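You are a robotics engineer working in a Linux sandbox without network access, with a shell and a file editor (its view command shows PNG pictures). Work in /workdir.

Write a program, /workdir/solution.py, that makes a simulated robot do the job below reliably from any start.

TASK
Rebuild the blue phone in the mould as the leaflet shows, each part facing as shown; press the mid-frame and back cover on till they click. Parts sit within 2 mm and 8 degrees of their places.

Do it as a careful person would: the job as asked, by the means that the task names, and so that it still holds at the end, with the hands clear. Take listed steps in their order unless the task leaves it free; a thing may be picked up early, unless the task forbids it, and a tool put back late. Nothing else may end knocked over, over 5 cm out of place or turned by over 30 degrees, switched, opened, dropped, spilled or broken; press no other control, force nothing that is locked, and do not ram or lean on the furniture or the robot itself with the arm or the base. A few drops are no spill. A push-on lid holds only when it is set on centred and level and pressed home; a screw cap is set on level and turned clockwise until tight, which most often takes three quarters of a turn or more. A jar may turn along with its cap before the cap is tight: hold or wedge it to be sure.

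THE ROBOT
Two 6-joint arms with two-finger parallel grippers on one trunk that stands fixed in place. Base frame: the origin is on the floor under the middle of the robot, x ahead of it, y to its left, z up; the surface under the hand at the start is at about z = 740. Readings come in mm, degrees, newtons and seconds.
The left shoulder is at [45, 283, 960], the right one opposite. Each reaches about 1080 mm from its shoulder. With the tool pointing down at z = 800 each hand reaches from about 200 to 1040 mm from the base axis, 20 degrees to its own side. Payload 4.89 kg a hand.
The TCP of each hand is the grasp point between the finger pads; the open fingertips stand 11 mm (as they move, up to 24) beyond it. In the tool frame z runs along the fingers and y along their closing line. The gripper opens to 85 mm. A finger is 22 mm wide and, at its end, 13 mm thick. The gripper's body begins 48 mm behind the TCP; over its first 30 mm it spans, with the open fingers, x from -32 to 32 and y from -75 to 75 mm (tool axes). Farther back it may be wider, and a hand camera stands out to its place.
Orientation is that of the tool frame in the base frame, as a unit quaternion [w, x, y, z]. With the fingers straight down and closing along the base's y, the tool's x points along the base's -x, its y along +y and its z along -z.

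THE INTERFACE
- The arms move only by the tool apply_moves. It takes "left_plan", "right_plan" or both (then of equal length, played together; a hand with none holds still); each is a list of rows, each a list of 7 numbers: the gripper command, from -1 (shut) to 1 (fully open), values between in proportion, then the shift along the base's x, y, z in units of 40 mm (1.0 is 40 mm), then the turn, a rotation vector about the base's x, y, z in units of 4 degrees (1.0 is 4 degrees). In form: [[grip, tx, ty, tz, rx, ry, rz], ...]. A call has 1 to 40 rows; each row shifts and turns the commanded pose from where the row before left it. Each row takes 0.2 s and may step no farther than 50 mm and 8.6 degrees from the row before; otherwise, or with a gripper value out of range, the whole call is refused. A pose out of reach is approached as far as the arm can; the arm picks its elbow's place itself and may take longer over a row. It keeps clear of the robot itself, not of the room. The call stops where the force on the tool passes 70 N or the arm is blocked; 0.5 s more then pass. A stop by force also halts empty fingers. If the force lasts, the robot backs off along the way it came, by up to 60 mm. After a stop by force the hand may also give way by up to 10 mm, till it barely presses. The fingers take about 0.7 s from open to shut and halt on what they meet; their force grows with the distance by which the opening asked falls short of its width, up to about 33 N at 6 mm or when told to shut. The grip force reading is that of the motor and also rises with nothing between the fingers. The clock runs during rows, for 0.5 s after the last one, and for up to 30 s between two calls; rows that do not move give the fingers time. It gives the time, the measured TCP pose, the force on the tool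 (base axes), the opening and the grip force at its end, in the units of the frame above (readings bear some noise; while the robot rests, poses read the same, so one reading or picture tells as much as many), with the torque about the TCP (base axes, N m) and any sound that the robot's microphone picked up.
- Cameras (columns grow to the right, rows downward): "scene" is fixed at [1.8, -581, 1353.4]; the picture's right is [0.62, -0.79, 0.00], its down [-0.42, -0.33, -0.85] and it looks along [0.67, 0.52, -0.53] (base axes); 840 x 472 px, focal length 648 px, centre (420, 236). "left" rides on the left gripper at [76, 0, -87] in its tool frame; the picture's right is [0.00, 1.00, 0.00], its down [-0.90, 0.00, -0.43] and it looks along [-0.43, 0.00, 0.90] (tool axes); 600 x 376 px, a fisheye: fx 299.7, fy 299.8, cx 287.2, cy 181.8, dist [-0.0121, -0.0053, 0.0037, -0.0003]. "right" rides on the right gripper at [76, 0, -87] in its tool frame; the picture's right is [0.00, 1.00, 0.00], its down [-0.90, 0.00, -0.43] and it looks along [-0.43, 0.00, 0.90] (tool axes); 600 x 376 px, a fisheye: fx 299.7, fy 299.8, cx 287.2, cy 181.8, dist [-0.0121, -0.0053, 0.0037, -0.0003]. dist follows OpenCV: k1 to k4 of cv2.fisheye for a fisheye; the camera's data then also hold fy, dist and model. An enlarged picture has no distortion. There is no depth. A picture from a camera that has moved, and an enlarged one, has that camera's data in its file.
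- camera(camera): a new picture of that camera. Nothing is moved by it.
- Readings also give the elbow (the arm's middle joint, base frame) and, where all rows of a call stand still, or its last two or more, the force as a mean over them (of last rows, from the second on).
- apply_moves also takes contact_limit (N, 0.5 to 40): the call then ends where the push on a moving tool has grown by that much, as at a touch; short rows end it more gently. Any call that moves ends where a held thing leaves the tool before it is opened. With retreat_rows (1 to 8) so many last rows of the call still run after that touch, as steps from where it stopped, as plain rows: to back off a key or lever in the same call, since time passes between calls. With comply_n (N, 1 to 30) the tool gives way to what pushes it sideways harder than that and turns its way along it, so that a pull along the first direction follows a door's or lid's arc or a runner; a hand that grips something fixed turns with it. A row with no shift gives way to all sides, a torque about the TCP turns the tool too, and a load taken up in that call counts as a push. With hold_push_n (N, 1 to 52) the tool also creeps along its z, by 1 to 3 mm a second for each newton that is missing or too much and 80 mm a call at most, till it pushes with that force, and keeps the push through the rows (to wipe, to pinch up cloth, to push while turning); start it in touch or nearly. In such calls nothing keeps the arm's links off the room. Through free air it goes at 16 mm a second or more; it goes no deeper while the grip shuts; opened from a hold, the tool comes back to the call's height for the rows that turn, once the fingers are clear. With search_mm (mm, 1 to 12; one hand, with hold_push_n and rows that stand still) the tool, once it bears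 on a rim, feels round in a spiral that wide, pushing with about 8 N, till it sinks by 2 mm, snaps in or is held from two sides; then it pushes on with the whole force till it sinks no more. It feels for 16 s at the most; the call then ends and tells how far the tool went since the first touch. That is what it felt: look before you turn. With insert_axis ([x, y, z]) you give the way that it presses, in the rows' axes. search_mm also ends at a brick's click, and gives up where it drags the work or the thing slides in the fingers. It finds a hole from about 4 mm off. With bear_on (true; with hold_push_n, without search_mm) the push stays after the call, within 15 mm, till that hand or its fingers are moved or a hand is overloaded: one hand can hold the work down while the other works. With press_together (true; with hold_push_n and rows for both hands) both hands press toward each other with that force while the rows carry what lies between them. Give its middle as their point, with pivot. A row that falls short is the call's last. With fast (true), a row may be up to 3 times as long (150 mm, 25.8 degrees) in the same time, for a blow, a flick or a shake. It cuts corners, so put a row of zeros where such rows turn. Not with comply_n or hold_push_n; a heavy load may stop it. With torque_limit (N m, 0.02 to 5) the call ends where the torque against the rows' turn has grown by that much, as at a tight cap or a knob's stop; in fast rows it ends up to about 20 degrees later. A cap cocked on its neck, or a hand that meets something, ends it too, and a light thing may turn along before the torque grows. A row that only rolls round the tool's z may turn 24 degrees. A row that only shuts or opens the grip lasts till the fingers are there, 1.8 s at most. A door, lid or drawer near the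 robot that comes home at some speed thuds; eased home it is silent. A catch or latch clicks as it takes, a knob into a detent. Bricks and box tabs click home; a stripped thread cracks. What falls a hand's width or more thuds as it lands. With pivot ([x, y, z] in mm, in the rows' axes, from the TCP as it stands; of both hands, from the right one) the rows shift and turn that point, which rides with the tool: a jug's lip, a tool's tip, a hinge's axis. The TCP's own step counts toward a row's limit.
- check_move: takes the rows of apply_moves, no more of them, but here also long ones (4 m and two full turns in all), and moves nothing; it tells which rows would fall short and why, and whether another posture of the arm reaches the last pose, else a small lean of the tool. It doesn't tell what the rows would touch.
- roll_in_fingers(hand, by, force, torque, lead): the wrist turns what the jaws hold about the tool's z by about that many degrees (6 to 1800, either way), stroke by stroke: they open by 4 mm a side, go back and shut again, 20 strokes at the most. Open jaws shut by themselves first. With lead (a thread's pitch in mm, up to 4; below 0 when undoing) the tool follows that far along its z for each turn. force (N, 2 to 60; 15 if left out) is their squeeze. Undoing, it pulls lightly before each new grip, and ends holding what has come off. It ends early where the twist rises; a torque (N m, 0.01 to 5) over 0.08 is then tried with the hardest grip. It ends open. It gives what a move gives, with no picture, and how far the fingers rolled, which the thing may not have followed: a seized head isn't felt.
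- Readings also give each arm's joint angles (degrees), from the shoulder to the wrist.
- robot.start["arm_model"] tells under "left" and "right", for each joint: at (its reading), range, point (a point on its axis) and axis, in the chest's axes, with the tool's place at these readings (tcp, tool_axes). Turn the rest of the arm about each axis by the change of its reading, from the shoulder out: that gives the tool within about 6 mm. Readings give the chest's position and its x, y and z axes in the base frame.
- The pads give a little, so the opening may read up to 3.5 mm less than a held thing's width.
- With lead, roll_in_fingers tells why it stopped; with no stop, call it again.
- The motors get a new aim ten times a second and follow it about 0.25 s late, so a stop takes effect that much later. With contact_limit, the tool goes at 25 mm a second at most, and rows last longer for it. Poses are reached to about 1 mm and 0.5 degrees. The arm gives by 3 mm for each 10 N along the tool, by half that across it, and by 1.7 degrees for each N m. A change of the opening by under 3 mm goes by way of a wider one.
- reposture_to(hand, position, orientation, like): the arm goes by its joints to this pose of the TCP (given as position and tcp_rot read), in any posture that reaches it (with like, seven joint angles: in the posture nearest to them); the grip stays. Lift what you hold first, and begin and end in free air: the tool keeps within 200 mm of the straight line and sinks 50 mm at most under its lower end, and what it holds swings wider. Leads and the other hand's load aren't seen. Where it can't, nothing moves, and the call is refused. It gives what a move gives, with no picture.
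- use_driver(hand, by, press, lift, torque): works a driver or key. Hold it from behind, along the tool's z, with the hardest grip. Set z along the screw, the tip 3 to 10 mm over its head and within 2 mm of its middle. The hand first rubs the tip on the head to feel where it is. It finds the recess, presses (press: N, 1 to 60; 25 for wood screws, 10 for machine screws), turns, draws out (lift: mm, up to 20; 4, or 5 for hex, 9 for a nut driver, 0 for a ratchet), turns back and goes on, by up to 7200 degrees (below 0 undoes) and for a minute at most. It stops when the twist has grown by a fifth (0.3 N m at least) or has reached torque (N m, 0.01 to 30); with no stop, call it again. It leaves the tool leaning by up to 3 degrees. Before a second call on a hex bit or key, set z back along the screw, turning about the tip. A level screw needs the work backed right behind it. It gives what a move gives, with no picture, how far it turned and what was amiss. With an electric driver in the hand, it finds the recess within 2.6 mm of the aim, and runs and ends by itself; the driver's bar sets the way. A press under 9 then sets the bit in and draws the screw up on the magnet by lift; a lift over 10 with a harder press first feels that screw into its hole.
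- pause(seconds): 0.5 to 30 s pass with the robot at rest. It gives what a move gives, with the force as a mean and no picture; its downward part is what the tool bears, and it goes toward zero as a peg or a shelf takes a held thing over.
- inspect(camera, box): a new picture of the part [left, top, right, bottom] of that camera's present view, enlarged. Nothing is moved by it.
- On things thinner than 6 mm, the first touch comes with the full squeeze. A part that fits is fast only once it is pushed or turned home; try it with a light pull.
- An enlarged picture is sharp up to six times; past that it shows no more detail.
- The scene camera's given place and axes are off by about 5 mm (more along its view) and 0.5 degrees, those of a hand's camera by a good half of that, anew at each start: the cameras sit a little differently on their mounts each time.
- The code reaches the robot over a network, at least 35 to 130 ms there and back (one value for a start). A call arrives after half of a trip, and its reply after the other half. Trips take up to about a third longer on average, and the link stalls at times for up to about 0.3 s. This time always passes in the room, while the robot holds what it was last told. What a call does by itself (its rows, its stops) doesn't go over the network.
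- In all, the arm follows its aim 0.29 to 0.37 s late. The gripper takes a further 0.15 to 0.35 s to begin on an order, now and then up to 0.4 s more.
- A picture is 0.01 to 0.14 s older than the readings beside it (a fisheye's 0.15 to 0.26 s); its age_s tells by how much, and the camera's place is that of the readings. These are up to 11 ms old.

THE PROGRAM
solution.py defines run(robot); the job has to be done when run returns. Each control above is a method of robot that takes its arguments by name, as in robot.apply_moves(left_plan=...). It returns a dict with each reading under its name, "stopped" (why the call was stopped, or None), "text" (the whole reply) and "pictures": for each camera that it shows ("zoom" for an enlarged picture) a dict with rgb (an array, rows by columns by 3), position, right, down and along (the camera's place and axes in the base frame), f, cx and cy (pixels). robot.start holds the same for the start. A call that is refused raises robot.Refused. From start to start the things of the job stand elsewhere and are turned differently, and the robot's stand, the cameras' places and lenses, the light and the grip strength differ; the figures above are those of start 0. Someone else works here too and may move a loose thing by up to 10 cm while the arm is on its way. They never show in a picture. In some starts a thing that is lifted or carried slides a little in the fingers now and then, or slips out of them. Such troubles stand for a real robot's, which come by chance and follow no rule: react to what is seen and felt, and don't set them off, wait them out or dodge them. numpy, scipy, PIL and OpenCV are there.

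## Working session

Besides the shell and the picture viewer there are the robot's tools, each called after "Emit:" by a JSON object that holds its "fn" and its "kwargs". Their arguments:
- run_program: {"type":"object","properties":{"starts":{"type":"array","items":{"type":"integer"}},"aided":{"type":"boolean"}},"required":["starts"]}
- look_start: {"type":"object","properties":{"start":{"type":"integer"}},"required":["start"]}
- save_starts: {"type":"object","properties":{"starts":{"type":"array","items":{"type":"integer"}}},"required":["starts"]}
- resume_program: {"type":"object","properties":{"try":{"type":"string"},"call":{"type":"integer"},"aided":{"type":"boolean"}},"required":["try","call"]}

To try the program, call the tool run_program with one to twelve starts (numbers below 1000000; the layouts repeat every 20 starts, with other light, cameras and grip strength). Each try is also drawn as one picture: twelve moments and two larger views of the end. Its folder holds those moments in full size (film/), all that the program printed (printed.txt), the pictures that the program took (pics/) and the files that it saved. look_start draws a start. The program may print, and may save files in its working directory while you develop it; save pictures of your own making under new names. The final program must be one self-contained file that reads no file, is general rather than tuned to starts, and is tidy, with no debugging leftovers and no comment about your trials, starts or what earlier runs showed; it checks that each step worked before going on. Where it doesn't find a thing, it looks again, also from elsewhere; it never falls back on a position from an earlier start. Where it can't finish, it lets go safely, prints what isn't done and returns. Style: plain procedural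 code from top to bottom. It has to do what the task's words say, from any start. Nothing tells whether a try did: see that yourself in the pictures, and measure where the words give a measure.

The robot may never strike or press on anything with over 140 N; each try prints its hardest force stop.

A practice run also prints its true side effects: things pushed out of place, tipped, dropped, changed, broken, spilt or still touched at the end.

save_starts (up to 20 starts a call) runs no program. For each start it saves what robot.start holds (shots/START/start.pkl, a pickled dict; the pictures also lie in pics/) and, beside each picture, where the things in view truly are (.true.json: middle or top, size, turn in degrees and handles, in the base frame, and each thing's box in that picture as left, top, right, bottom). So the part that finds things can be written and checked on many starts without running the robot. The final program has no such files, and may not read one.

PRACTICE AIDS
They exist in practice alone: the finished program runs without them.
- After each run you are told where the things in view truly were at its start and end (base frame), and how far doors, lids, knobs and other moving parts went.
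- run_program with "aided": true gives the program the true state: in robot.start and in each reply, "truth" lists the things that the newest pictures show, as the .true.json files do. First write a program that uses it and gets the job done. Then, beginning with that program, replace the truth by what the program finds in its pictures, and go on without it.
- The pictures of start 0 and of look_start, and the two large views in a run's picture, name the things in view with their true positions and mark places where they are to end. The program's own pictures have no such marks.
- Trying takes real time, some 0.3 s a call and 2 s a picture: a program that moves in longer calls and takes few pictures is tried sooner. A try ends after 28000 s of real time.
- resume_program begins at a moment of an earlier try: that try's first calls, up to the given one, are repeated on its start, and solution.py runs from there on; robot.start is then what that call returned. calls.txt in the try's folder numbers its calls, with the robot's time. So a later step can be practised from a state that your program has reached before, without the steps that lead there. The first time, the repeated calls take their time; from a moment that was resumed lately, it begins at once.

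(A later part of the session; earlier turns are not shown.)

View /workdir/runs/013_start0/film.png

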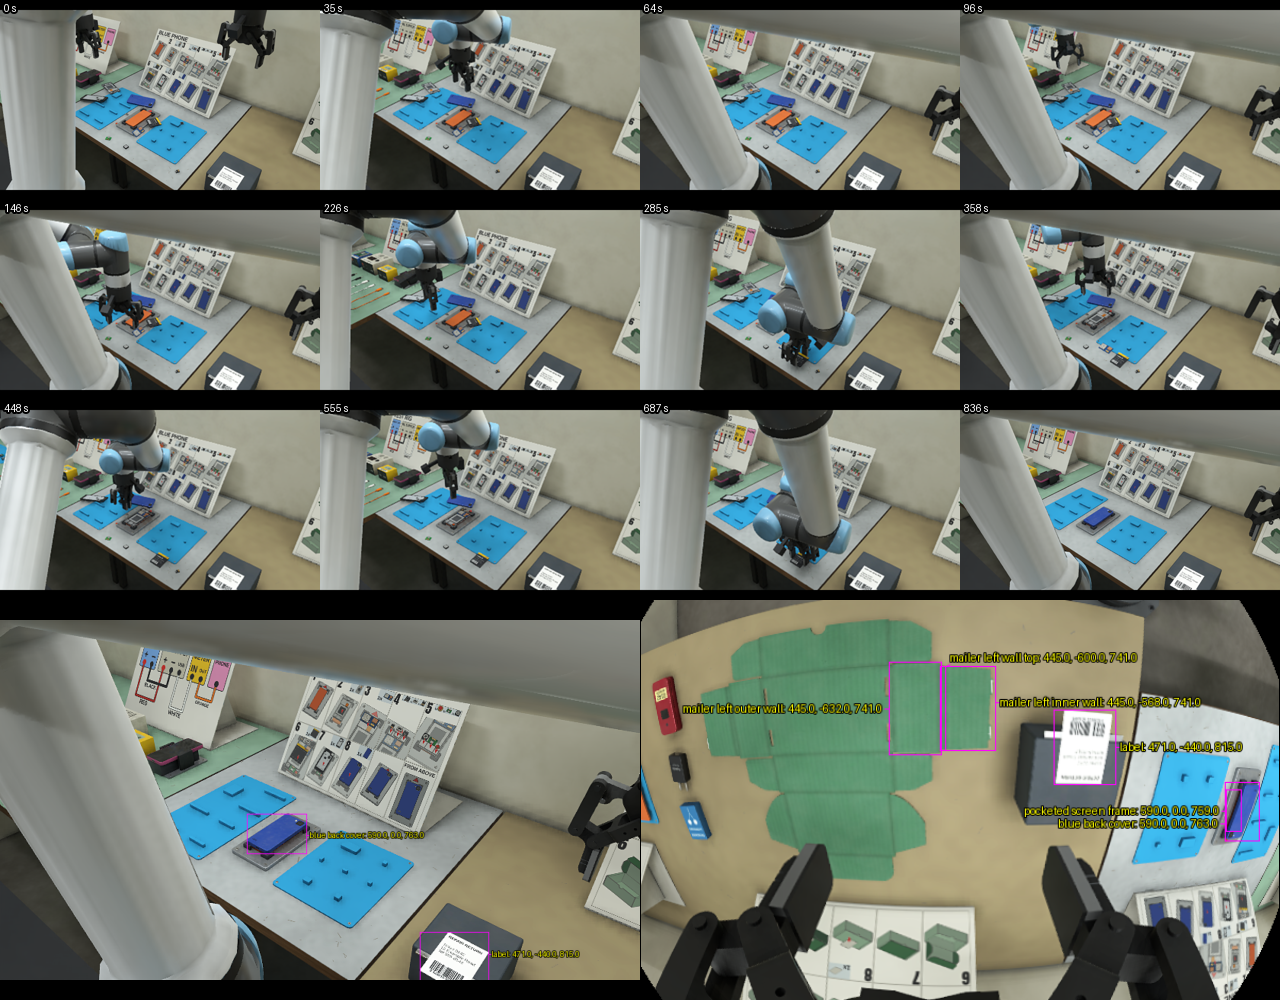

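```bash
cd /workdir && grep -v "misplaced v\|dev misplaced\|stop touch\|   stop move touch" runs/013_start0/log.txt | cut -c1-210 | head -330
```

```text
[3]   recognise v 0 mould s0.95 c0.86 [597.11  -0.03 742.88] yaw -90.1 tilt 0.5 None
[5]   recognise v 1 mould s0.95 c0.86 [584.55  -1.43 745.07] yaw -90.0 tilt 0.2 None
[7]   recognise v 2 mould s0.99 c0.89 [591.59  -5.68 744.89] yaw -89.8 tilt 0.1 None
[9]   recognise v 3 mould s0.97 c0.88 [596.5    1.66 744.83] yaw -90.0 tilt 0.3 None
[11]   recognise v 4 mould s0.98 c0.89 [588.48   7.5  744.96] yaw -89.9 tilt 0.1 None
[11] calibrate left [ 82.87  -0.16 -89.22 -19.94 -19.92  88.32] [590.27   0.48 749.     0.     0.   -89.93]
[14]   recognise v 5 mould s0.98 c0.87 [586.12  -0.57 751.82] yaw -90.2 tilt 0.2 None
[16]   recognise v 6 mould s0.96 c0.88 [588.6   -3.13 750.88] yaw -90.1 tilt 0.2 None
[18]   recognise v 7 mould s0.99 c0.88 [593.63  -1.38 751.55] yaw -90.2 tilt 0.2 None
[20]   recognise v 8 mould s0.97 c0.89 [591.69   2.31 751.15] yaw -90.2 tilt 0.1 None
[20] calibrate right [ 76.3    4.14 -84.45 -19.95 -20.08  88.34] [590.01  -0.68 749.    -0.    -0.   -90.14]
[37] sightings back cover 40 [[699.0, 84.0, 747.0], [425.0, 166.0, 743.0], [424.0, 136.0, 746.0]]
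[41]   recognise v 17 back cover s0.76 c0.68 [696.89  86.34 750.47] yaw -158.0 tilt 7.3 ([698.0, 85.0, 750.0], -158.0, 7)
[41] find back cover [696.89  86.34 750.47] yaw -158.0 tilt 7.3 ([698.0, 85.0, 750.0], -158.0, 7) cpu 7
[41] sightings mid-frame 40 [[578.0, 272.0, 748.0], [445.0, 297.0, 741.0], [441.0, -299.0, 741.0]]
[45]   recognise v 19 mid-frame s0.83 c0.92 [578.47 271.44 747.61] yaw -156.1 tilt 8.7 ([579.0, 273.0, 749.0], -157.0, 9)
[45] find mid-frame [578.47 271.44 747.61] yaw -156.1 tilt 8.7 ([579.0, 273.0, 749.0], -157.0, 9) cpu 11
[45] sightings screen frame 40 [[700.0, 294.0, 744.0], [426.0, 152.0, 744.0], [426.0, 184.0, 744.0]]
[49]   recognise v 21 screen frame s0.93 c0.86 [698.98 294.6  744.13] yaw 161.8 tilt 1.7 ([700.0, 294.0, 745.0], 162.0, 2)
[49] find screen frame [698.98 294.6  744.13] yaw 161.8 tilt 1.7 ([700.0, 294.0, 745.0], 162.0, 2) cpu 16
[49] sightings battery 40 [[611.0, -63.0, 750.0], [650.0, -76.0, 748.0], [546.0, -394.0, 744.0]]
[53]   recognise v 23 battery s0.91 c0.88 [609.95 -63.33 747.39] yaw -116.1 tilt 7.6 ([611.0, -62.0, 749.0], -117.0, 8)
[53] find battery [609.95 -63.33 747.39] yaw -116.1 tilt 7.6 ([611.0, -62.0, 749.0], -117.0, 8) cpu 21
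[53] sightings logic board 40 [[535.0, -53.0, 744.0], [518.0, -39.0, 740.0], [528.0, -27.0, 745.0]]
[57]   recognise v 25 logic board s0.86 c0.85 [530.78 -52.46 746.51] yaw -0.2 tilt 31.9 ([532.0, -53.0, 748.0], 0.0, 32)
[57] find logic board [530.78 -52.46 746.51] yaw -0.2 tilt 31.9 ([532.0, -53.0, 748.0], 0.0, 32) cpu 25
[57] sightings port board 40 [[437.0, 13.0, 743.0], [432.0, 28.0, 742.0], [445.0, 1.0, 743.0]]
[61]   recognise v 27 port board s0.85 c0.75 [437.01  13.74 740.35] yaw 115.5 tilt 0.1 ([437.0, 14.0, 742.0], 116.0, 0)
[61] find port board [436.86  13.67 741.87] yaw 115.5 tilt 0.0 ([437.0, 14.0, 742.0], 116.0, 0) cpu 32
[61] sightings speaker 40 [[445.0, -71.0, 747.0], [597.0, 316.0, 745.0], [615.0, 263.0, 744.0]]
[65]   recognise v 29 speaker s0.89 c0.96 [446.12 -70.77 740.43] yaw -6.6 tilt 0.4 ([445.0, -71.0, 742.0], 173.0, 0)
[65] find speaker [446.19 -70.41 742.23] yaw -6.2 tilt 0.0 ([445.0, -71.0, 742.0], 173.0, 0) cpu 40
[65] sightings camera 40 [[681.0, -152.0, 747.0], [654.0, -18.0, 743.0], [651.0, 18.0, 745.0]]
[70]   recognise v 31 camera s0.79 c0.59 [ 681.55 -152.65  743.65] yaw 133.1 tilt 0.7 ([682.0, -152.0, 746.0], 133.0, 0)
[70]   recognise v 31 camera s0.79 c0.59 [ 681.55 -152.65  743.65] yaw 133.1 tilt 0.7 ([682.0, -152.0, 746.0], 133.0, 0)
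[70] find camera [ 681.4  -152.47  745.63] yaw 133.1 tilt 0.0 ([682.0, -152.0, 746.0], 133.0, 0) cpu 53
[70] sightings earpiece 40 [[591.0, 69.0, 738.0], [652.0, 18.0, 742.0], [655.0, -18.0, 735.0]]
[74]   recognise v 33 earpiece s0.84 c0.94 [589.9   69.19 740.35] yaw 90.3 tilt 1.0 ([591.0, 70.0, 742.0], 90.0, 0)
[74] find earpiece [589.92  68.8  742.01] yaw 90.2 tilt 0.0 ([591.0, 70.0, 742.0], 90.0, 0) cpu 62
[74] sightings jack 40 [[469.0, -282.0, 737.0], [532.0, -19.0, 744.0], [532.0, 17.0, 744.0]]
[78]   recognise v 35 jack s0.81 c0.87 [ 468.05 -280.57  740.72] yaw 57.4 tilt 0.4 ([468.0, -280.0, 742.0], 58.0, 0)
[78] find jack [ 467.93 -280.4   742.12] yaw 57.4 tilt 0.0 ([468.0, -280.0, 742.0], 58.0, 0) cpu 72
[78] sightings motor 40 [[518.0, 54.0, 742.0], [668.0, 0.0, 743.0]]
[82]   recognise v 37 motor s0.76 c0.82 [517.94  55.26 741.6 ] yaw -146.6 tilt 1.1 ([519.0, 56.0, 742.0], 88.0, 0)
[82] find motor [517.91  55.25 741.76] yaw -147.4 tilt 0.0 ([519.0, 56.0, 742.0], 88.0, 0) cpu 85
[82] ==== move_part logic board False clock 230.9
[82] choose_grasp right logic board ({'width': 49.6, 'pitch': 0.0, 'slide': -20.2, 'rise': -1.0, 'bite': 3.9, 'length': 2.0, 'grounded': 1.0, 'cramp': 0.0, 'leaflet': 0.0, 'flush': 0.0, 'cost': 6.1}, 'INDIRECT'
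[84] touch short 0.0
[85]     approach v 39 logic board s0.76 c0.74 [ 0.62  0.87  1.5   0.63 -0.08 -0.32] ([532.0, -53.0, 748.0], 0.0, 32)
[87] touch short 0.0
[87] approach True
[89]     watch v 40 logic board s0.78 c0.75 [-0.46 -1.68  0.22 -4.74  0.03 -1.37] 
[91]     watch v 41 logic board s0.77 c0.77 [-0.01 -0.01  0.05 -0.23  0.04 -0.05] 
[91] pick logic board (True, array([-22.03,   0.53,   3.8 ,  -3.88,   3.95, -91.33])) 46.600000000000136 49.4 8.9
[93] touch short 6.8
[93] lay_down logic board [130.07 -84.56  16.2 ] True
[99]   recognise v 42 logic board s0.79 c0.82 [ 483.81 -131.29  743.46] yaw -90.0 tilt 11.4 ([484.0, -131.0, 744.0], -90.0, 10)
[99] find logic board [ 483.81 -131.29  743.46] yaw -90.0 tilt 11.4 ([484.0, -131.0, 744.0], -90.0, 10) cpu 88
[99] ==== move_part battery False clock 264.1
[99] choose_grasp right battery ({'width': 49.5, 'pitch': 0.0, 'slide': 0.0, 'rise': 2.0, 'bite': 2.2, 'length': 18.0, 'grounded': 1.0, 'cramp': 0.0, 'leaflet': 0.0, 'flush': 0.0, 'cost': 4.3}, 'INDIRECT', 'wri
[101] touch short 0.0
[102]     approach v 44 battery s0.88 c0.81 [-0.96 -0.12  2.37  0.03 -0.01 -0.46] ([611.0, -62.0, 749.0], -117.0, 8)
[104] touch short 0.0
[104] approach True
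[106]     watch v 45 battery s0.84 c0.71 [ 0.28 -0.45 -0.01  0.01  0.21  0.41] 
[108]     watch v 46 battery s0.88 c0.72 [-0.06  0.03 -0.11 -0.02 -0.    0.02] 
[108] pick battery (True, array([  -0.1 ,    0.42,    0.21,    0.34,    0.01, -179.61])) 46.450000000000216 49.9 15.4
[110] touch short 3.7
[110] lay_down battery [ 204.81 -119.56   14.7 ] True
[116]   recognise v 47 battery s0.93 c0.89 [ 469.46 -204.56  742.48] yaw -90.8 tilt 4.2 ([470.0, -205.0, 744.0], -90.0, 4)
[116] find battery [ 469.46 -204.56  742.48] yaw -90.8 tilt 4.2 ([470.0, -205.0, 744.0], -90.0, 4) cpu 90
[118] touch short 5.6
[119]     gauge_fingertips v 49 mould s0.97 c0.86 [-1.56 -0.46  1.01  0.03  0.06 -0.06] 
[121] touch short 3.5
[122]     gauge_fingertips v 50 mould s0.98 c0.86 [-1.7  -0.73 -1.11  0.03  0.04 -0.08] 
[124] touch short 4.4
[125]     gauge_fingertips v 51 mould s0.98 c0.87 [-1.49 -0.94 -0.22  0.04  0.03 -0.07] 
[126] gauge_fingertips right [ 76.3    4.14 -84.01 -19.95 -20.08  88.34]
[129] touch short 5.1
[130]     gauge_fingertips v 52 mould s0.94 c0.85 [-1.29 -0.36 -1.02  0.37 -0.1  -0.02] 
[132] touch short 3.7
[133]     gauge_fingertips v 53 mould s0.94 c0.85 [-1.27 -0.21 -2.47  0.39 -0.07 -0.02] 
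[135] touch short 3.9
[136]     gauge_fingertips v 54 mould s0.95 c0.83 [-1.29 -0.4  -2.18  0.38 -0.08 -0.01] 
[137] gauge_fingertips left [ 82.87  -0.16 -90.36 -19.94 -19.92  88.32]
[137] ==== move_part screen frame True clock 330.5
[137] choose_grasp left screen frame ({'width': 56.0, 'pitch': 0.0, 'slide': 0.0, 'rise': 0.0, 'bite': 4.0, 'length': 18.9, 'grounded': 0.0, 'cramp': 0.0, 'leaflet': 0.0, 'flush': 0.0, 'cost': 2.3}, 'direct', '
[139] touch short 0.0
[140]     approach v 55 screen frame s0.94 c0.75 [-0.9  -0.07  0.15  0.31  0.34 -0.18] ([700.0, 294.0, 745.0], 162.0, 2)
[142] touch short 0.0
[142] approach True
[144]     watch v 56 screen frame s0.93 c0.74 [-0.08 -0.34 -0.17  0.33 -0.47  0.02] 
[146]     watch v 57 screen frame s0.91 c0.73 [-0.    0.01 -0.04  0.05 -0.01 -0.  ] 
[146] pick screen frame (True, array([ -0.32,   0.26,  -0.26,  -0.12,  -0.67, -89.93])) 53.00000000000023 56.2 9.4
[148]     watch v 58 screen frame s0.90 c0.75 [-0.03  0.01  0.   -0.06 -0.05  0.  ] 
[148]     bring_to_seat v 58 mould s0.90 c0.70 [-0.61 -0.51 -1.05 -0.02 -0.02  0.12] 
[148]       dev bring_to_seat screen frame side 0.99 h 11.99..12.14 [ 0.6   0.59 12.06 -0.06 -0.03 -0.13]
[150]     watch v 59 screen frame s0.93 c0.78 [ 0.02 -0.   -0.02  0.24 -0.05 -0.04] 
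[150]     bring_to_seat v 59 mould s0.87 c0.73 [-0.56 -0.84 -0.4   0.13 -0.03  0.25] 
[150]       dev bring_to_seat screen frame side 0.35 h -0.73..-0.55 [-0.03  0.15 -0.64  0.06 -0.05 -0.21]
[150] bring_to_seat screen frame True True True height 0.3
[156] misplaced []
[156] ==== move_part logic board True clock 362.3
[157] choose_grasp right logic board ({'width': 49.6, 'pitch': 0.0, 'slide': -3.4, 'rise': 0.5, 'bite': 3.4, 'length': 18.9, 'grounded': 1.0, 'cramp': 0.4, 'leaflet': 0.0, 'flush': 0.0, 'cost': 3.9}, 'direct', 
[159] touch short 0.0
[160]     approach v 62 logic board s0.75 c0.76 [-0.27  0.47 -0.87 -2.08 -0.31 -0.21] ([484.0, -131.0, 744.0], -90.0, 10)
[162] touch short 3.1
[162] approach True
[164]     watch v 63 logic board s0.74 c0.67 [-0.19 -0.04  0.72 -1.98 -0.32 -0.23] 
[166]     watch v 64 logic board s0.60 c0.65 [ 0.02  0.06 -0.07  0.23  0.04  0.05] 
[166] pick logic board (True, array([ -3.35,   0.17,  -0.48,  -1.59,   1.15, -90.17])) 46.60000000000002 49.6 12.4
[168]     watch v 65 logic board s0.64 c0.68 [ 0.02 -0.01 -0.09  0.54 -0.14  0.01] 
[168]     bring_to_seat v 65 screen frame s0.88 c0.69 [-1.74 -1.    0.65  0.1   0.01 -0.13] 
[168]       dev bring_to_seat logic board side 2.11 h 8.66..8.99 [ 1.71  1.13  8.82  0.41 -0.17  0.15]
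[170]     watch v 66 logic board s0.73 c0.70 [-0.02 -0.03  0.11 -0.68  0.01 -0.11] 
[170]     bring_to_seat v 66 screen frame s0.79 c0.72 [-2.1  -0.92  0.5   0.09 -0.07 -0.21] 
[170]       dev bring_to_seat logic board side 0.48 h 0.03..0.44 [ 0.47 -0.04  0.24 -0.7   0.1  -0.02]
[172]     watch v 67 logic board s0.71 c0.71 [ 0.01 -0.04  0.06  0.67 -0.09  0.11] 
[172]     bring_to_seat v 67 screen frame s0.78 c0.75 [-1.8  -0.48  0.79  0.12  0.07 -0.22] 
[172]       dev bring_to_seat logic board side 0.58 h -0.35..-0.06 [-0.05 -0.51 -0.21  0.25 -0.21  0.12]
[174]     watch v 68 logic board s0.76 c0.73 [-0.    0.02 -0.02 -0.22  0.01 -0.1 ] 
[174]     bring_to_seat v 68 screen frame s0.78 c0.74 [-1.84 -0.22  0.86  0.04  0.09 -0.27] 
[174]       dev bring_to_seat logic board side 0.58 h -0.31..-0.17 [ 0.01 -0.56 -0.24 -0.03 -0.15  0.03]
[176]     watch v 69 logic board s0.76 c0.71 [ 0.   -0.01  0.01 -0.4  -0.   -0.03] 
[176]     bring_to_seat v 69 screen frame s0.82 c0.73 [-1.41 -0.74  0.57 -0.03 -0.13  0.14] 
[176]       dev bring_to_seat logic board side 0.78 h -0.01..0.30 [-0.21  0.48  0.14 -0.33  0.19 -0.5 ]
[178]     watch v 70 logic board s0.75 c0.72 [ 0.   -0.01  0.02 -0.09 -0.02 -0.01] 
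[178]     bring_to_seat v 70 screen frame s0.78 c0.72 [-2.28 -0.26  0.61 -0.08 -0.02 -0.09] 
[178]       dev bring_to_seat logic board side 0.79 h 0.03..0.13 [ 0.76 -0.19  0.08 -0.16 -0.03 -0.01]
[180]     watch v 71 logic board s0.76 c0.70 [-0.01  0.07 -0.05  0.28  0.18  0.06] 
[180]     bring_to_seat v 71 screen frame s0.79 c0.70 [-1.4  -0.46  0.18 -0.03 -0.01 -0.1 ] 
[180]       dev bring_to_seat logic board side 0.62 h 0.31..0.53 [-0.58  0.17  0.42  0.18  0.17  0.06]
[182]     watch v 72 logic board s0.74 c0.71 [-0.01 -0.05  0.03 -0.32 -0.08 -0.04] 
[182]     bring_to_seat v 72 screen frame s0.80 c0.70 [-1.2  -0.64  0.19 -0.07 -0.05 -0.11] 
[182]       dev bring_to_seat logic board side 0.67 h 0.03..0.16 [-0.63  0.22  0.1  -0.15  0.07  0.01]
[184]     watch v 73 logic board s0.68 c0.66 [-0.    0.05 -0.07  0.52 -0.04  0.04] 
[184]     bring_to_seat v 73 screen frame s0.77 c0.69 [-1.99 -0.34  0.35  0.02 -0.01 -0.11] 
[184]       dev bring_to_seat logic board side 0.41 h -0.31..-0.11 [ 0.3  -0.22 -0.21  0.38 -0.02  0.05]
[184] bring_to_seat logic board True True True height 2.4
[190] misplaced []
[190] ==== move_part camera True clock 408.1
[190] choose_grasp right camera ({'width': 11.8, 'pitch': 0.0, 'slide': -9.7, 'rise': 0.0, 'bite': 4.0, 'length': 5.1, 'grounded': 1.0, 'cramp': 0.0, 'leaflet': 0.0, 'flush': 1.0, 'cost': 7.6}, 'direct', 'wrist
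[192] touch short 0.0
[193]     approach v 76 camera s0.80 c0.53 [ 0.79 -1.7   0.13  0.01  0.28  0.2 ] ([682.0, -152.0, 746.0], 133.0, 0)
[195] touch short 1.8
[195] approach True
[197]     watch v 77 camera s0.74 c0.34 [-0.53 -0.16  0.01 -0.03  0.47 -0.29] 
[199]     watch v 78 camera s0.76 c0.28 [ 0.    0.03  0.   -0.04  0.27  0.13] 
[199] pick camera (np.True_, array([ -9.17,   0.14,   0.01,  -1.16,  -0.11, 179.83])) 8.800000000000125 11.8 14.1
[201]     watch v 79 camera s0.68 c0.31 [ 0.01 -0.04  0.   -0.03 -0.02 -0.07] 
[201]     bring_to_seat v 79 screen frame s0.79 c0.75 [-1.75 -0.55  0.22  0.05 -0.04  0.14] 
[201]       dev bring_to_seat camera side 2.19 h 6.85..6.87 [ 2.1   0.5   6.86 -0.06 -0.02 -0.25]
[203]     watch v 80 camera s0.73 c0.34 [-0.08 -0.01  0.   -0.08  0.31 -0.01] 
[203]     bring_to_seat v 80 screen frame s0.77 c0.62 [-1.98  0.09  0.23  0.01 -0.03 -0.07] 
[203]       dev bring_to_seat camera side 0.78 h -0.06..0.00 [ 0.29 -0.69 -0.03 -0.04  0.27  0.18]
[205]     watch v 81 camera s0.66 c0.31 [-0.01 -0.02  0.   -0.06  0.15 -0.23] 
[205]     bring_to_seat v 81 screen frame s0.80 c0.65 [-1.5  -0.35  0.16 -0.03 -0.09 -0.14] 
[205]       dev bring_to_seat camera side 0.44 h 0.05..0.13 [-0.36  0.24  0.09 -0.04  0.34 -0.07]
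[205] bring_to_seat camera True True True height 5.3
[211] misplaced []
[211] ==== move_part earpiece True clock 442.2
[211] choose_grasp right earpiece ({'width': 8.6, 'pitch': 0.0, 'slide': 4.8, 'rise': 0.0, 'bite': 4.0, 'length': 11.1, 'grounded': 1.0, 'cramp': 0.0, 'leaflet': 0.0, 'flush': 1.0, 'cost': 6.2}, 'direct', 'wris
[213] touch short 0.0
[214]     approach v 84 earpiece s0.77 c0.87 [ 0.53 -0.99  0.11  0.16  0.07  0.72] ([591.0, 70.0, 742.0], 90.0, 0)
[216] touch short 2.5
[216] approach True
[218]     watch v 85 earpiece s0.66 c0.72 [ 0.41  0.15  0.    0.   -0.26 -0.87] 
[220]     watch v 86 earpiece s0.70 c0.63 [ 0.08 -0.   -0.    0.04 -0.24  0.17] 
[220] pick earpiece (np.True_, array([ 5.26,  0.16,  0.  ,  0.04, -0.5 , -0.69])) 5.630000000000109 9.4 23.0
[222]     watch v 87 earpiece s0.70 c0.77 [ 0.02  0.01 -0.    0.07  0.09  0.57] 
[222]     bring_to_seat v 87 screen frame s0.85 c0.69 [-0.53  0.07  0.5   0.02  0.05  0.  ] 
[222]       dev bring_to_seat earpiece side 0.82 h 6.95..6.97 [ 0.74 -0.15  6.96  0.03  0.04  0.58]
[224]     watch v 88 earpiece s0.80 c0.75 [ 0.    0.02 -0.    0.07 -0.08 -0.12] 
[224]     bring_to_seat v 88 screen frame s0.85 c0.60 [-1.06  0.27  0.62  0.04  0.03 -0.03] 
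[224]       dev bring_to_seat earpiece side 0.61 h -0.05..-0.03 [ 0.59 -0.13 -0.04  0.06 -0.05 -0.07]
[226]     watch v 89 earpiece s0.78 c0.73 [-0.    0.   -0.    0.04 -0.02  0.  ] 
[226]     bring_to_seat v 89 screen frame s0.85 c0.66 [-0.61  0.7   0.66 -0.01  0.06  0.02] 
[226]       dev bring_to_seat earpiece side 0.64 h 0.21..0.25 [-0.24 -0.58  0.23  0.14 -0.07 -0.07]
[228]     watch v 90 earpiece s0.78 c0.70 [ 0.01  0.01 -0.    0.01  0.03  0.28] 
[228]     bring_to_seat v 90 screen frame s0.84 c0.57 [-1.17  0.41  0.5  -0.    0.05  0.07] 
[228]       dev bring_to_seat earpiece side 0.49 h 0.12..0.13 [ 0.46  0.11  0.13  0.09 -0.01  0.21]
[230]     watch v 91 earpiece s0.78 c0.71 [ 0.    0.   -0.    0.01  0.03 -0.01] 
[230]     bring_to_seat v 91 screen frame s0.85 c0.49 [-1.26  0.54  1.09  0.02  0.05  0.02] 
[230]       dev bring_to_seat earpiece side 0.40 h -0.65..-0.63 [ 0.37 -0.07 -0.64  0.06  0.02  0.17]
[230] bring_to_seat earpiece True True True height 5.0
[236] misplaced []
[236] ==== move_part jack True clock 481.9
[236] choose_grasp right jack ({'width': 9.0, 'pitch': 0.0, 'slide': 0.0, 'rise': 0.0, 'bite': 4.2, 'length': 11.4, 'grounded': 1.0, 'cramp': 0.0, 'leaflet': 0.0, 'flush': 1.0, 'cost': 5.9}, 'direct', 'wrist 14
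[238] touch short 0.0
[239]     approach v 94 jack s0.89 c0.93 [ 0.56 -0.7  -0.07  0.16 -0.08  0.27] ([468.0, -280.0, 742.0], 58.0, 0)
[241] touch short 0.9
[241] approach True
[243]     watch v 95 jack s0.76 c0.89 [-0.26 -0.16 -0.    0.1   0.07  0.4 ] 
[245]     watch v 96 jack s0.76 c0.80 [-0.03  0.04 -0.   -0.01  0.11  0.08] 
[245] pick jack (np.True_, array([ -0.13,   0.28,  -0.  ,   0.21,   0.07, -89.52])) 6.000000000000048 9.4 10.9
[247]     watch v 97 jack s0.77 c0.66 [-0.05  0.03 -0.   -0.08  0.12  0.34] 
[247]     bring_to_seat v 97 screen frame s0.79 c0.55 [-0.48 -0.32 -0.29 -0.03  0.04 -0.14] 
[247]       dev bring_to_seat jack side 0.32 h 7.74..7.76 [ 0.22  0.11  7.75 -0.02  0.05  0.49]
[249]     watch v 98 jack s0.76 c0.75 [ 0.01 -0.05 -0.   -0.04  0.12 -0.02] 
[249]     bring_to_seat v 98 screen frame s0.73 c0.75 [-0.86 -0.35 -0.21 -0.05  0.04 -0.14] 
[249]       dev bring_to_seat jack side 0.35 h 0.06..0.08 [ 0.32 -0.11  0.07 -0.02  0.09 -0.01]
[249] bring_to_seat jack True True True height 4.4
[255] misplaced ['jack']
[259] misplaced []
[259] ==== move_part motor True clock 519.6
[259] choose_grasp right motor ({'width': 9.5, 'pitch': 0.0, 'slide': -8.4, 'rise': 0.0, 'bite': 3.5, 'length': 2.8, 'grounded': 1.0, 'cramp': 0.0, 'leaflet': 0.0, 'flush': 1.0, 'cost': 3.5}, 'direct', 'wrist 5
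[261] touch short 0.0
[262]     approach v 103 motor s0.82 c0.66 [-2.07  0.6   0.03  0.09 -0.01  0.05] ([519.0, 56.0, 742.0], 88.0, 0)
[264] touch short 1.8
[264] approach True
[266]     watch v 104 motor s0.75 c0.49 [ 0.09 -0.3   0.   -0.06  0.03 -0.01] 
[268]     watch v 105 motor s0.81 c0.56 [-0.03 -0.02  0.   -0.21  0.11 -0.01] 
[268] pick motor (np.True_, array([ -8.15,   0.22,   0.  ,  -0.31,  -0.19, 119.98])) 6.52557954216752 10.0 20.6
[270]     watch v 106 motor s0.78 c0.64 [ 0.02 -0.06  0.   -0.08 -0.02 -0.  ] 
[270]     bring_to_seat v 106 screen frame s0.85 c0.66 [-0.3  -0.36  0.45 -0.08 -0.06 -0.03] 
[270]       dev bring_to_seat motor side 0.39 h 9.09..9.12 [-0.38  0.09  9.11 -0.18  0.01  0.02]
[272]     watch v 107 motor s0.80 c0.68 [-0.01  0.01  0.   -0.13 -0.    0.04] 
[272]     bring_to_seat v 107 screen frame s0.81 c0.47 [-0.01  0.01 -0.29 -0.12 -0.09 -0.03] 
[272]       dev bring_to_seat motor side 0.66 h 0.70..0.73 [ 0.62 -0.21  0.71 -0.21  0.01  0.04]
[274]     watch v 108 motor s0.76 c0.70 [ 0.   -0.02 -0.   -0.11  0.    0.04] 
[274]     bring_to_seat v 108 screen frame s0.77 c0.44 [-0.22  0.08  0.55  0.03 -0.02 -0.09] 
[274]       dev bring_to_seat motor side 0.46 h -0.34..-0.32 [ 0.45 -0.03 -0.33 -0.05 -0.1   0.12]
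[276]     watch v 109 motor s0.78 c0.64 [ 0.01  0.02  0.   -0.08 -0.02  0.04] 
[276]     bring_to_seat v 109 screen frame s0.78 c0.37 [-0.51 -0.08  0.68  0.02 -0.04 -0.12] 
[276]       dev bring_to_seat motor side 0.14 h -0.33..-0.31 [ 0.08  0.1  -0.32 -0.1  -0.09  0.15]
[276] bring_to_seat motor True True True height 2.9
[282] misplaced ['jack']
[286] misplaced []
[286] ==== move_part port board True clock 562.2
[286] choose_grasp right port board ({'width': 16.2, 'pitch': 0.0, 'slide': 0.0, 'rise': 0.0, 'bite': 3.7, 'length': 19.0, 'grounded': 1.0, 'cramp': 0.0, 'leaflet': 0.0, 'flush': 1.0, 'cost': 3.3}, 'direct', 'w
[288] touch short 0.0
[289]     approach v 114 port board s0.90 c0.45 [ 0.4   0.05 -0.02  0.22 -0.28 -0.19] ([437.0, 14.0, 742.0], 116.0, 0)
[291] touch short 3.0
[291] approach True
[293]     watch v 115 port board s0.78 c0.28 [-0.06 -0.2   0.    0.06  0.08 -0.07] 
[295]     watch v 116 port board s0.84 c0.26 [-0.    0.01  0.    0.07  0.01 -0.05] 
[295] pick port board (np.True_, array([  0.1 ,   0.17,   0.01,  -0.15,   0.2 , 179.87])) 13.200000000000102 16.1 12.7
[297]     watch v 117 port board s0.69 c0.35 [-0.06 -0.03  0.   -0.04  0.11  0.1 ] 
[297]     bring_to_seat v 117 screen frame s0.79 c0.66 [-0.5  -0.75  1.71  0.07 -0.04  0.13] 
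[297]       dev bring_to_seat port board side 0.85 h 7.87..7.95 [ 0.34  0.75  7.91 -0.13  0.14 -0.07]
[299]     watch v 118 port board s0.78 c0.35 [ 0.04  0.02  0.   -0.1   0.02  0.01] 
[299]     bring_to_seat v 118 screen frame s0.80 c0.61 [-0.24 -0.45  1.53  0.13 -0.07  0.23] 
[299]       dev bring_to_seat port board side 0.52 h 0.05..0.13 [-0.48 -0.13  0.09 -0.21  0.06 -0.11]
[301]     watch v 119 port board s0.81 c0.35 [ 0.   -0.01  0.   -0.01  0.01 -0.09] 
[301]     bring_to_seat v 119 screen frame s0.78 c0.69 [-0.16 -0.61  0.83  0.03 -0.06  0.04] 
[301]       dev bring_to_seat port board side 0.44 h 0.59..0.61 [-0.34  0.28  0.6   0.04  0.03 -0.  ]
[301] bring_to_seat port board True True True height 3.7
[307] misplaced ['jack']
[311] misplaced []
[311] ==== move_part speaker True clock 604.3
[311] choose_grasp right speaker ({'width': 15.9, 'pitch': 0.0, 'slide': 0.0, 'rise': 0.0, 'bite': 4.4, 'length': 13.0, 'grounded': 1.0, 'cramp': 0.0, 'leaflet': 0.0, 'flush': 1.0, 'cost': 2.9}, 'direct', 'wris
[313] touch short 0.0
[314]     approach v 124 speaker s0.00 c0.03 [ 0.  0.  0. -0.  0. -0.] ([444.0, -146.0, 742.0], 173.0, 0)
[314] approach False
[315] pick speaker None 20.860000000000007 21.0 0.0
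[319]   recognise v 125 speaker None ([444.0, -146.0, 742.0], 173.0, 0)
[319]   recognise v 125 speaker None ([444.0, -146.0, 742.0], 173.0, 0)
[321] sightings speaker 180 [[441.0, -145.0, 744.0], [524.0, -24.0, 752.0], [525.0, 25.0, 751.0]]
[325]   recognise v 128 speaker s0.88 c0.96 [ 443.02 -146.84  742.51] yaw -6.6 tilt 0.1 ([444.0, -146.0, 742.0], 173.0, 0)
[325] find speaker [ 443.03 -146.8   742.23] yaw -6.6 tilt 0.0 ([444.0, -146.0, 742.0], 173.0, 0) cpu 104
[325] ==== move_part speaker True clock 632.0
[325] choose_grasp right speaker ({'width': 15.9, 'pitch': 0.0, 'slide': 0.0, 'rise': 0.0, 'bite': 4.4, 'length': 13.0, 'grounded': 1.0, 'cramp': 0.0, 'leaflet': 0.0, 'flush': 1.0, 'cost': 2.8}, 'direct', 'wris
[327] touch short 0.0
[328]     approach v 130 speaker s0.92 c0.93 [-0.42  0.65  0.08 -0.09  0.2   0.31] ([444.0, -146.0, 742.0], 173.0, 0)
[330] touch short 1.2
[330] approach True
[332]     watch v 131 speaker s0.82 c0.75 [ 0.01  0.25 -0.    0.06 -0.16  0.47] 
[334]     watch v 132 speaker s0.86 c0.70 [ 0.06  0.02 -0.    0.03 -0.17 -0.24] 
[334] pick speaker (np.True_, array([ 0.04,  0.23, -0.  ,  0.09, -0.33,  0.23])) 12.860000000000028 16.3 16.1
[336]     watch v 133 speaker s0.86 c0.62 [ 0.02  0.03 -0.    0.05 -0.11  0.05] 
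[336]     bring_to_seat v 133 screen frame s0.86 c0.77 [-0.31 -0.41  0.37 -0.06 -0.09 -0.2 ] 
[336]       dev bring_to_seat speaker side 0.71 h 9.47..9.52 [-0.48 -0.44  9.49  0.01 -0.18  0.29]
[338]     watch v 134 speaker s0.83 c0.65 [-0.03 -0.02 -0.    0.1  -0.17  0.14] 
[338]     bring_to_seat v 134 screen frame s0.86 c0.73 [-0.03 -0.66  0.21 -0.05 -0.14 -0.05] 
[338]       dev bring_to_seat speaker side 0.57 h 0.05..0.15 [ 0.41 -0.39  0.1   0.12 -0.25 -0.03]
[340]     watch v 135 speaker s0.83 c0.66 [ 0.02  0.01 -0.    0.09 -0.15  0.05] 
[340]     bring_to_seat v 135 screen frame s0.85 c0.73 [ 0.03 -0.69  0.09 -0.05 -0.15 -0.05] 
[340]       dev bring_to_seat speaker side 0.47 h 0.08..0.21 [ 0.36 -0.31  0.14  0.18 -0.34  0.01]
[342]     watch v 136 speaker s0.80 c0.64 [ 0.03  0.02 -0.    0.09 -0.08 -0.24] 
[342]     bring_to_seat v 136 screen frame s0.87 c0.74 [ 0.14 -0.74 -0.02 -0.12 -0.13 -0.07] 
[342]       dev bring_to_seat speaker side 0.49 h 0.05..0.13 [ 0.37 -0.27  0.09  0.09 -0.22 -0.2 ]
[344]     watch v 137 speaker s0.82 c0.67 [ 0.01  0.   -0.    0.08 -0.11 -0.05] 
[344]     bring_to_seat v 137 screen frame s0.88 c0.74 [ 0.14 -0.69  0.03 -0.08 -0.15  0.01] 
[344]       dev bring_to_seat speaker side 0.44 h -0.05..0.05 [ 0.35 -0.19 -0.    0.16 -0.24 -0.24]
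[344] bring_to_seat speaker True True True height 2.5
[350] misplaced ['jack']
[354] misplaced []
[354] ==== move_part battery True clock 675.6
[354] choose_grasp right battery ({'width': 43.7, 'pitch': 0.0, 'slide': 0.0, 'rise': 0.5, 'bite': 3.7, 'length': 19.9, 'grounded': 1.0, 'cramp': 0.0, 'leaflet': 0.0, 'flush': 0.0, 'cost': 2.8}, 'direct', 'wris
[356] touch short 0.0
[357]     approach v 142 battery s0.94 c0.82 [ 0.7  -0.23  0.98 -0.24 -0.13  0.15] ([470.0, -205.0, 744.0], -90.0, 4)
[359] touch short 1.3
[359] approach True
[361]     watch v 143 battery s0.89 c0.75 [-0.23 -0.72  0.6   0.02 -0.18  0.03] 
[363]     watch v 144 battery s0.87 c0.74 [ 0.01  0.1  -0.13  0.06 -0.05 -0.03] 
[363] pick battery (True, array([ -0.6 ,   0.21,   1.11,  -0.12,  -0.24, -89.99])) 40.65000000000006 44.3 12.5
[365]     watch v 145 battery s0.82 c0.73 [ 0.01  0.08 -0.08  0.06 -0.12  0.01] 
[365]     bring_to_seat v 145 screen frame s0.74 c0.28 [-1.66  0.08  1.8  -0.    0.   -0.03] 
[365]       dev bring_to_seat battery side 1.83 h 6.19..6.34 [ 1.81  0.04  6.27  0.07 -0.11  0.05]
[367]     watch v 146 battery s0.85 c0.73 [-0.03 -0.03 -0.02 -0.07  0.03 -0.05] 
[367]     bring_to_seat v 146 screen frame s0.75 c0.48 [-0.92 -0.05  0.46 -0.09 -0.03 -0.04] 
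[367]       dev bring_to_seat battery side 0.76 h 1.17..1.25 [-0.75 -0.01  1.21  0.04  0.06 -0.02]
[369]     watch v 147 battery s0.83 c0.75 [ 0.03  0.23 -0.31  0.25  0.06  0.02] 
[369]     bring_to_seat v 147 screen frame s0.76 c0.47 [-1.25 -0.56  0.28 -0.06  0.01 -0.02] 
[369]       dev bring_to_seat battery side 0.82 h 0.62..0.88 [-0.04  0.82  0.75  0.26  0.05  0.  ]
[371]     watch v 148 battery s0.83 c0.75 [ 0.   -0.03  0.04  0.01  0.02 -0.02] 
[371]     bring_to_seat v 148 screen frame s0.75 c0.20 [-1.38 -0.45  0.7  -0.16  0.01 -0.  ] 
[371]       dev bring_to_seat battery side 0.50 h -0.20..0.07 [ 0.12  0.48 -0.07  0.27  0.05 -0.01]
[373]     watch v 149 battery s0.88 c0.74 [-0.02 -0.25  0.35 -0.27  0.04  0.01] 
[373]     bring_to_seat v 149 screen frame s0.75 c0.47 [-0.73 -0.19  0.48  0.13 -0.04  0.  ] 
[373]       dev bring_to_seat battery side 0.91 h 0.19..0.70 [-0.9  -0.12  0.45 -0.46  0.14 -0.01]
[375]     watch v 150 battery s0.81 c0.73 [ 0.01  0.27 -0.38  0.35  0.01 -0.01] 
[375]     bring_to_seat v 150 screen frame s0.74 c0.46 [-1.34 -0.04  0.44  0.25 -0.03 -0.  ] 
[375]       dev bring_to_seat battery side 0.41 h 0.24..0.38 [ 0.37  0.13  0.31 -0.07  0.11 -0.02]
[375] bring_to_seat battery True True True height 3.9
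[381] misplaced ['jack']
[385] misplaced []
[385] ==== move_part mid-frame True clock 719.4
[386] choose_grasp left mid-frame ({'width': 56.0, 'pitch': 0.0, 'slide': 0.0, 'rise': 1.2, 'bite': 4.7, 'length': 18.9, 'grounded': 1.0, 'cramp': 0.0, 'leaflet': 0.0, 'flush': 0.0, 'cost': 4.7}, 'direct', 'wri
[388] touch short 0.0
[389]     approach v 155 mid-frame s0.80 c0.84 [-1.31 -0.99  1.74 -0.25  0.44 -0.32] ([579.0, 273.0, 749.0], -157.0, 9)
[391] touch short 0.0
[391] approach True
[393]     watch v 156 mid-frame s0.81 c0.86 [-0.14 -0.03 -0.3   0.43  0.78  0.08] 
[395]     watch v 157 mid-frame s0.83 c0.85 [ 0.02 -0.01 -0.03 -0.01 -0.1  -0.01] 
[395] pick mid-frame (True, array([ -0.13,   0.04,   0.99,   0.82,   0.2 , -89.94])) 53.00000000000023 56.0 12.6
[397]     watch v 158 mid-frame s0.63 c0.75 [-0.01 -1.05  0.04  0.79  0.66 -0.06] 
[397]     bring_to_seat v 158 mould s0.89 c0.68 [-1.81 -1.07  0.14  0.05 -0.03  0.02] 
[397]       dev bring_to_seat mid-frame side 1.98 h 7.27..9.45 [ 1.81  0.22  8.36  0.73  0.7  -0.08]
[399]     watch v 159 mid-frame s0.86 c0.86 [ 0.03  0.96  0.04 -0.85 -0.75  0.06] 
```

```bash
cd /workdir && awk '/move_part mid-frame/{f=1} f' runs/013_start0/log.txt | cut -c1-200 | head -70; grep "jack" runs/013_start0/log.txt | grep misplaced | cut -c1-170
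```

```text
[385] ==== move_part mid-frame True clock 719.4
[386] choose_grasp left mid-frame ({'width': 56.0, 'pitch': 0.0, 'slide': 0.0, 'rise': 1.2, 'bite': 4.7, 'length': 18.9, 'grounded': 1.0, 'cramp': 0.0, 'leaflet': 0.0, 'flush': 0.0, 'cost': 4.7}, 'dir
[388] touch short 0.0
[389]     approach v 155 mid-frame s0.80 c0.84 [-1.31 -0.99  1.74 -0.25  0.44 -0.32] ([579.0, 273.0, 749.0], -157.0, 9)
[391] touch short 0.0
[391] approach True
[393]     watch v 156 mid-frame s0.81 c0.86 [-0.14 -0.03 -0.3   0.43  0.78  0.08] 
[395]     watch v 157 mid-frame s0.83 c0.85 [ 0.02 -0.01 -0.03 -0.01 -0.1  -0.01] 
[395] pick mid-frame (True, array([ -0.13,   0.04,   0.99,   0.82,   0.2 , -89.94])) 53.00000000000023 56.0 12.6
[397]     watch v 158 mid-frame s0.63 c0.75 [-0.01 -1.05  0.04  0.79  0.66 -0.06] 
[397]     bring_to_seat v 158 mould s0.89 c0.68 [-1.81 -1.07  0.14  0.05 -0.03  0.02] 
[397]       dev bring_to_seat mid-frame side 1.98 h 7.27..9.45 [ 1.81  0.22  8.36  0.73  0.7  -0.08]
[399]     watch v 159 mid-frame s0.86 c0.86 [ 0.03  0.96  0.04 -0.85 -0.75  0.06] 
[399]     bring_to_seat v 159 mould s0.90 c0.72 [-1.92 -0.84 -1.03 -0.35  0.03  0.24] 
[399]       dev bring_to_seat mid-frame side 0.93 h 0.28..2.01 [ 0.09  0.78  1.14 -0.47 -0.79 -0.17]
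[401]     watch v 160 mid-frame s0.86 c0.82 [ 0.01  0.02  0.    0.02 -0.1  -0.01] 
[401]     bring_to_seat v 160 mould s0.91 c0.66 [-1.81 -1.12 -0.56 -0.41  0.01  0.29] 
[401]       dev bring_to_seat mid-frame side 1.01 h -0.29..0.43 [-0.06  0.86  0.07 -0.13 -0.47 -0.19]
[403]     watch v 161 mid-frame s0.86 c0.82 [-0.01  0.04 -0.05  0.    0.07 -0.  ] 
[403]     bring_to_seat v 161 mould s0.90 c0.68 [-2.05 -0.65 -0.73 -0.26  0.03 -0.06] 
[403]       dev bring_to_seat mid-frame side 0.70 h -0.16..0.54 [ 0.4   0.05  0.19 -0.26 -0.17  0.27]
[405]     watch v 162 mid-frame s0.86 c0.83 [ 0.    0.02 -0.    0.01 -0.04  0.  ] 
[405]     bring_to_seat v 162 mould s0.84 c0.69 [-1.39 -0.44 -0.41 -0.21  0.02  0.18] 
[405]       dev bring_to_seat mid-frame side 0.59 h -0.56..-0.18 [-0.43 -0.18 -0.37 -0.14 -0.11 -0.11]
[407]     watch v 163 mid-frame s0.86 c0.83 [ 0. -0.  0. -0.  0.  0.] 
[407]     bring_to_seat v 163 mould s0.85 c0.68 [-1.17 -0.34 -0.77 -0.31  0.04  0.26] 
[407]       dev bring_to_seat mid-frame side 0.70 h -0.00..0.15 [-0.46 -0.24  0.07  0.04 -0.08 -0.16]
[409]     watch v 164 mid-frame s0.85 c0.83 [-0.01 -0.03  0.07 -0.01  0.    0.  ] 
[409]     bring_to_seat v 164 mould s0.91 c0.67 [-1.51 -0.68 -0.99 -0.38  0.02 -0.06] 
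[409]       dev bring_to_seat mid-frame side 0.47 h 0.48..0.63 [0.09 0.17 0.56 0.05 0.05 0.27]
[409] bring_to_seat mid-frame True True True height 3.3
[415]     misplaced v 165 mid-frame s0.81 c0.94 [ 0.12  0.07  1.85 -0.1   0.12  0.27] ([590.0, 0.0, 763.0], -90.0, 0)
[415]       dev misplaced mid-frame side 0.45 h 1.69..2.01 [ 0.12  0.07  1.85 -0.1   0.12  0.27]
[415] misplaced []
[417]    stop touch g stopped in row 13 (left hand): the force on the tool changed by as much as was asked; the commanded pose now l [1.0, 0.2, 1.1]
[417] touch short 5.6
[418] HEARD snap
[419] press True
[423]     align v 168 mould s0.47 c0.48 [ 0.13  0.74 -0.53 -0.18  0.19 -0.02] 
[423]     misplaced v 167 mid-frame s0.49 c0.81 [-0.04  0.15  0.5  -0.26  0.11  0.4 ] ([590.0, 0.0, 762.0], -90.0, 0)
[423]       dev misplaced mid-frame side 0.58 h 0.19..0.82 [-0.04  0.15  0.5  -0.26  0.11  0.4 ]
[423] misplaced []
[423] ==== move_part back cover True clock 780.9
[423] choose_grasp left back cover ({'width': 58.4, 'pitch': 0.0, 'slide': 0.0, 'rise': 2.2, 'bite': 6.2, 'length': 19.0, 'grounded': 0.0, 'cramp': 0.0, 'leaflet': 0.0, 'flush': 0.0, 'cost': 5.2}, 'di
[425] touch short 0.0
[426]     approach v 169 back cover s0.71 c0.29 [-1.42 -0.42 -0.7  -0.09 -0.62  0.06] ([698.0, 85.0, 750.0], -158.0, 7)
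[428] touch short 0.0
[428] approach True
[430]     watch v 170 back cover s0.62 c0.21 [ 0.02 -0.01  0.38 -0.28 -0.9  -0.09] 
[432]     watch v 171 back cover s0.69 c0.20 [ 0.01 -0.09  0.17 -0.14  0.12  0.04] 
[432] pick back cover (True, array([ -0.19,   0.1 ,  -1.9 ,  -0.95,  -0.25, -90.02])) 55.40000000000032 59.7 18.7
[434]     watch v 172 back cover s0.76 c0.31 [ 0.   -0.14  0.06 -0.08  0.14  0.04] 
[434]     bring_to_seat v 172 mould s0.91 c0.72 [-1.83 -0.05 -0.11 -0.06 -0.06  0.1 ] 
[434]       dev bring_to_seat back cover side 2.20 h 8.30..8.52 [ 2.09 -0.18  8.41 -0.    0.22 -0.07]
[436]     watch v 173 back cover s0.74 c0.31 [-0.01  0.07 -0.04  0.04  0.1  -0.  ] 
[436]     bring_to_seat v 173 mould s0.92 c0.69 [-1.43  0.22 -0.39 -0.2   0.08  0.28] 
[436]       dev bring_to_seat back cover side 0.57 h 0.05..0.52 [-0.2  -0.28  0.28  0.2  -0.06 -0.19]
[438]     watch v 174 back cover s0.76 c0.32 [-0.01 -0.07  0.04 -0.04  0.1   0.04] 
[438]     bring_to_seat v 174 mould s0.89 c0.63 [-1.76 -0.38 -0.41  0.02 -0.05  0.14] 
[438]       dev bring_to_seat back cover side 0.58 h -0.02..0.39 [ 0.24  0.42  0.19 -0.11  0.18  0.08]
[440]     watch v 175 back cover s0.75 c0.32 [-0.02  0.04  0.01  0.   -0.01  0.  ] 
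[440]     bring_to_seat v 175 mould s0.86 c0.67 [-1.55 -0.01 -0.46 -0.09 -0.01  0.13] 
[440]       dev bring_to_seat back cover side 0.36 h 0.12..0.28 [ 0.05 -0.31  0.2   0.05  0.06  0.04]
[440] bring_to_seat back cover True True True height 3.4
[446]     misplaced v 176 back cover s0.78 c0.72 [-0.12  0.34  1.15  0.19 -0.37  0.06] ([590.0, 0.0, 764.0], -90.0, 0)
[446]       dev misplaced back cover side 0.42 h 0.77..1.53 [-0.12  0.34  1.15  0.19 -0.37  0.06]
[446] misplaced []
[448]    stop touch g stopped in row 13 (left hand): the force on the tool changed by as much as was asked; the commanded pose now l [-0.2, 0.0, 1.6]
[448] touch short 4.5
[449] HEARD snap
[255]     misplaced v 99 jack s0.68 c0.80 [-0.53  0.47  0.58  5.55  5.98 -0.2 ] ([640.0, 20.0, 761.0], -91.0, 0)
[255]       dev misplaced jack side 0.82 h -0.47..1.60 [-0.54  0.51  0.58  5.54  5.99 -0.15]
[255] misplaced ['jack']
[259]     misplaced v 101 jack s0.73 c0.86 [-0.18  0.26  0.13  1.93  1.73 -0.98] ([640.0, 20.0, 761.0], -91.0, 0)
[259]       dev misplaced jack side 0.47 h -0.20..0.46 [-0.19  0.3   0.13  1.93  1.73 -0.92]
[282]     misplaced v 110 jack s0.69 c0.81 [-0.34  0.57  0.43  3.64  5.62 -0.3 ] ([640.0, 20.0, 761.0], -91.0, 0)
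[282]       dev misplaced jack side 0.77 h -0.40..1.23 [-0.53  0.46  0.43  3.65  5.61 -0.51]
[282] misplaced ['jack']
[286]     misplaced v 112 jack s0.78 c0.87 [ 0.13  0.31  0.02  0.09  0.33 -0.89] ([640.0, 20.0, 761.0], -91.0, 0)
[286]       dev misplaced jack side 0.33 h -0.02..0.05 [-0.06  0.19  0.02  0.09  0.33 -1.09]
[307]     misplaced v 120 jack s0.68 c0.80 [-0.38  0.16  0.62  5.29  6.53 -0.13] ([640.0, 20.0, 761.0], -91.0, 0)
[307]       dev misplaced jack side 0.91 h -0.46..1.66 [-0.6   0.56  0.62  5.3   6.52 -0.33]
[307] misplaced ['jack']
[311]     misplaced v 122 jack s0.77 c0.87 [ 0.08 -0.15  0.06  0.86  1.05 -0.75] ([640.0, 20.0, 761.0], -91.0, 0)
[311]       dev misplaced jack side 0.41 h -0.11..0.23 [-0.15  0.25  0.06  0.86  1.05 -0.94]
[350]     misplaced v 138 jack s0.67 c0.80 [-0.33  0.24  0.58  5.28  5.58  0.25] ([640.0, 20.0, 761.0], -91.0, 0)
[350]       dev misplaced jack side 0.85 h -0.42..1.54 [-0.56  0.56  0.58  5.29  5.57  0.06]
[350] misplaced ['jack']
[354]     misplaced v 140 jack s0.79 c0.87 [ 0.13 -0.1  -0.01  0.2   0.6  -0.84] ([640.0, 20.0, 761.0], -91.0, 0)
[354]       dev misplaced jack side 0.36 h -0.08..0.05 [-0.1   0.22 -0.01  0.2   0.6  -1.03]
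[381]     misplaced v 151 jack s0.68 c0.81 [-0.35  0.53  0.42  4.32  5.43  0.01] ([640.0, 20.0, 761.0], -91.0, 0)
[381]       dev misplaced jack side 0.70 h -0.46..1.27 [-0.49  0.42  0.42  4.33  5.42 -0.19]
[381] misplaced ['jack']
[385]     misplaced v 153 jack s0.79 c0.88 [ 0.07  0.25 -0.08  0.08  0.39 -0.86] ([640.0, 20.0, 761.0], -91.0, 0)
[385]       dev misplaced jack side 0.28 h -0.12..-0.04 [-0.07  0.13 -0.08  0.08  0.39 -1.06]
```

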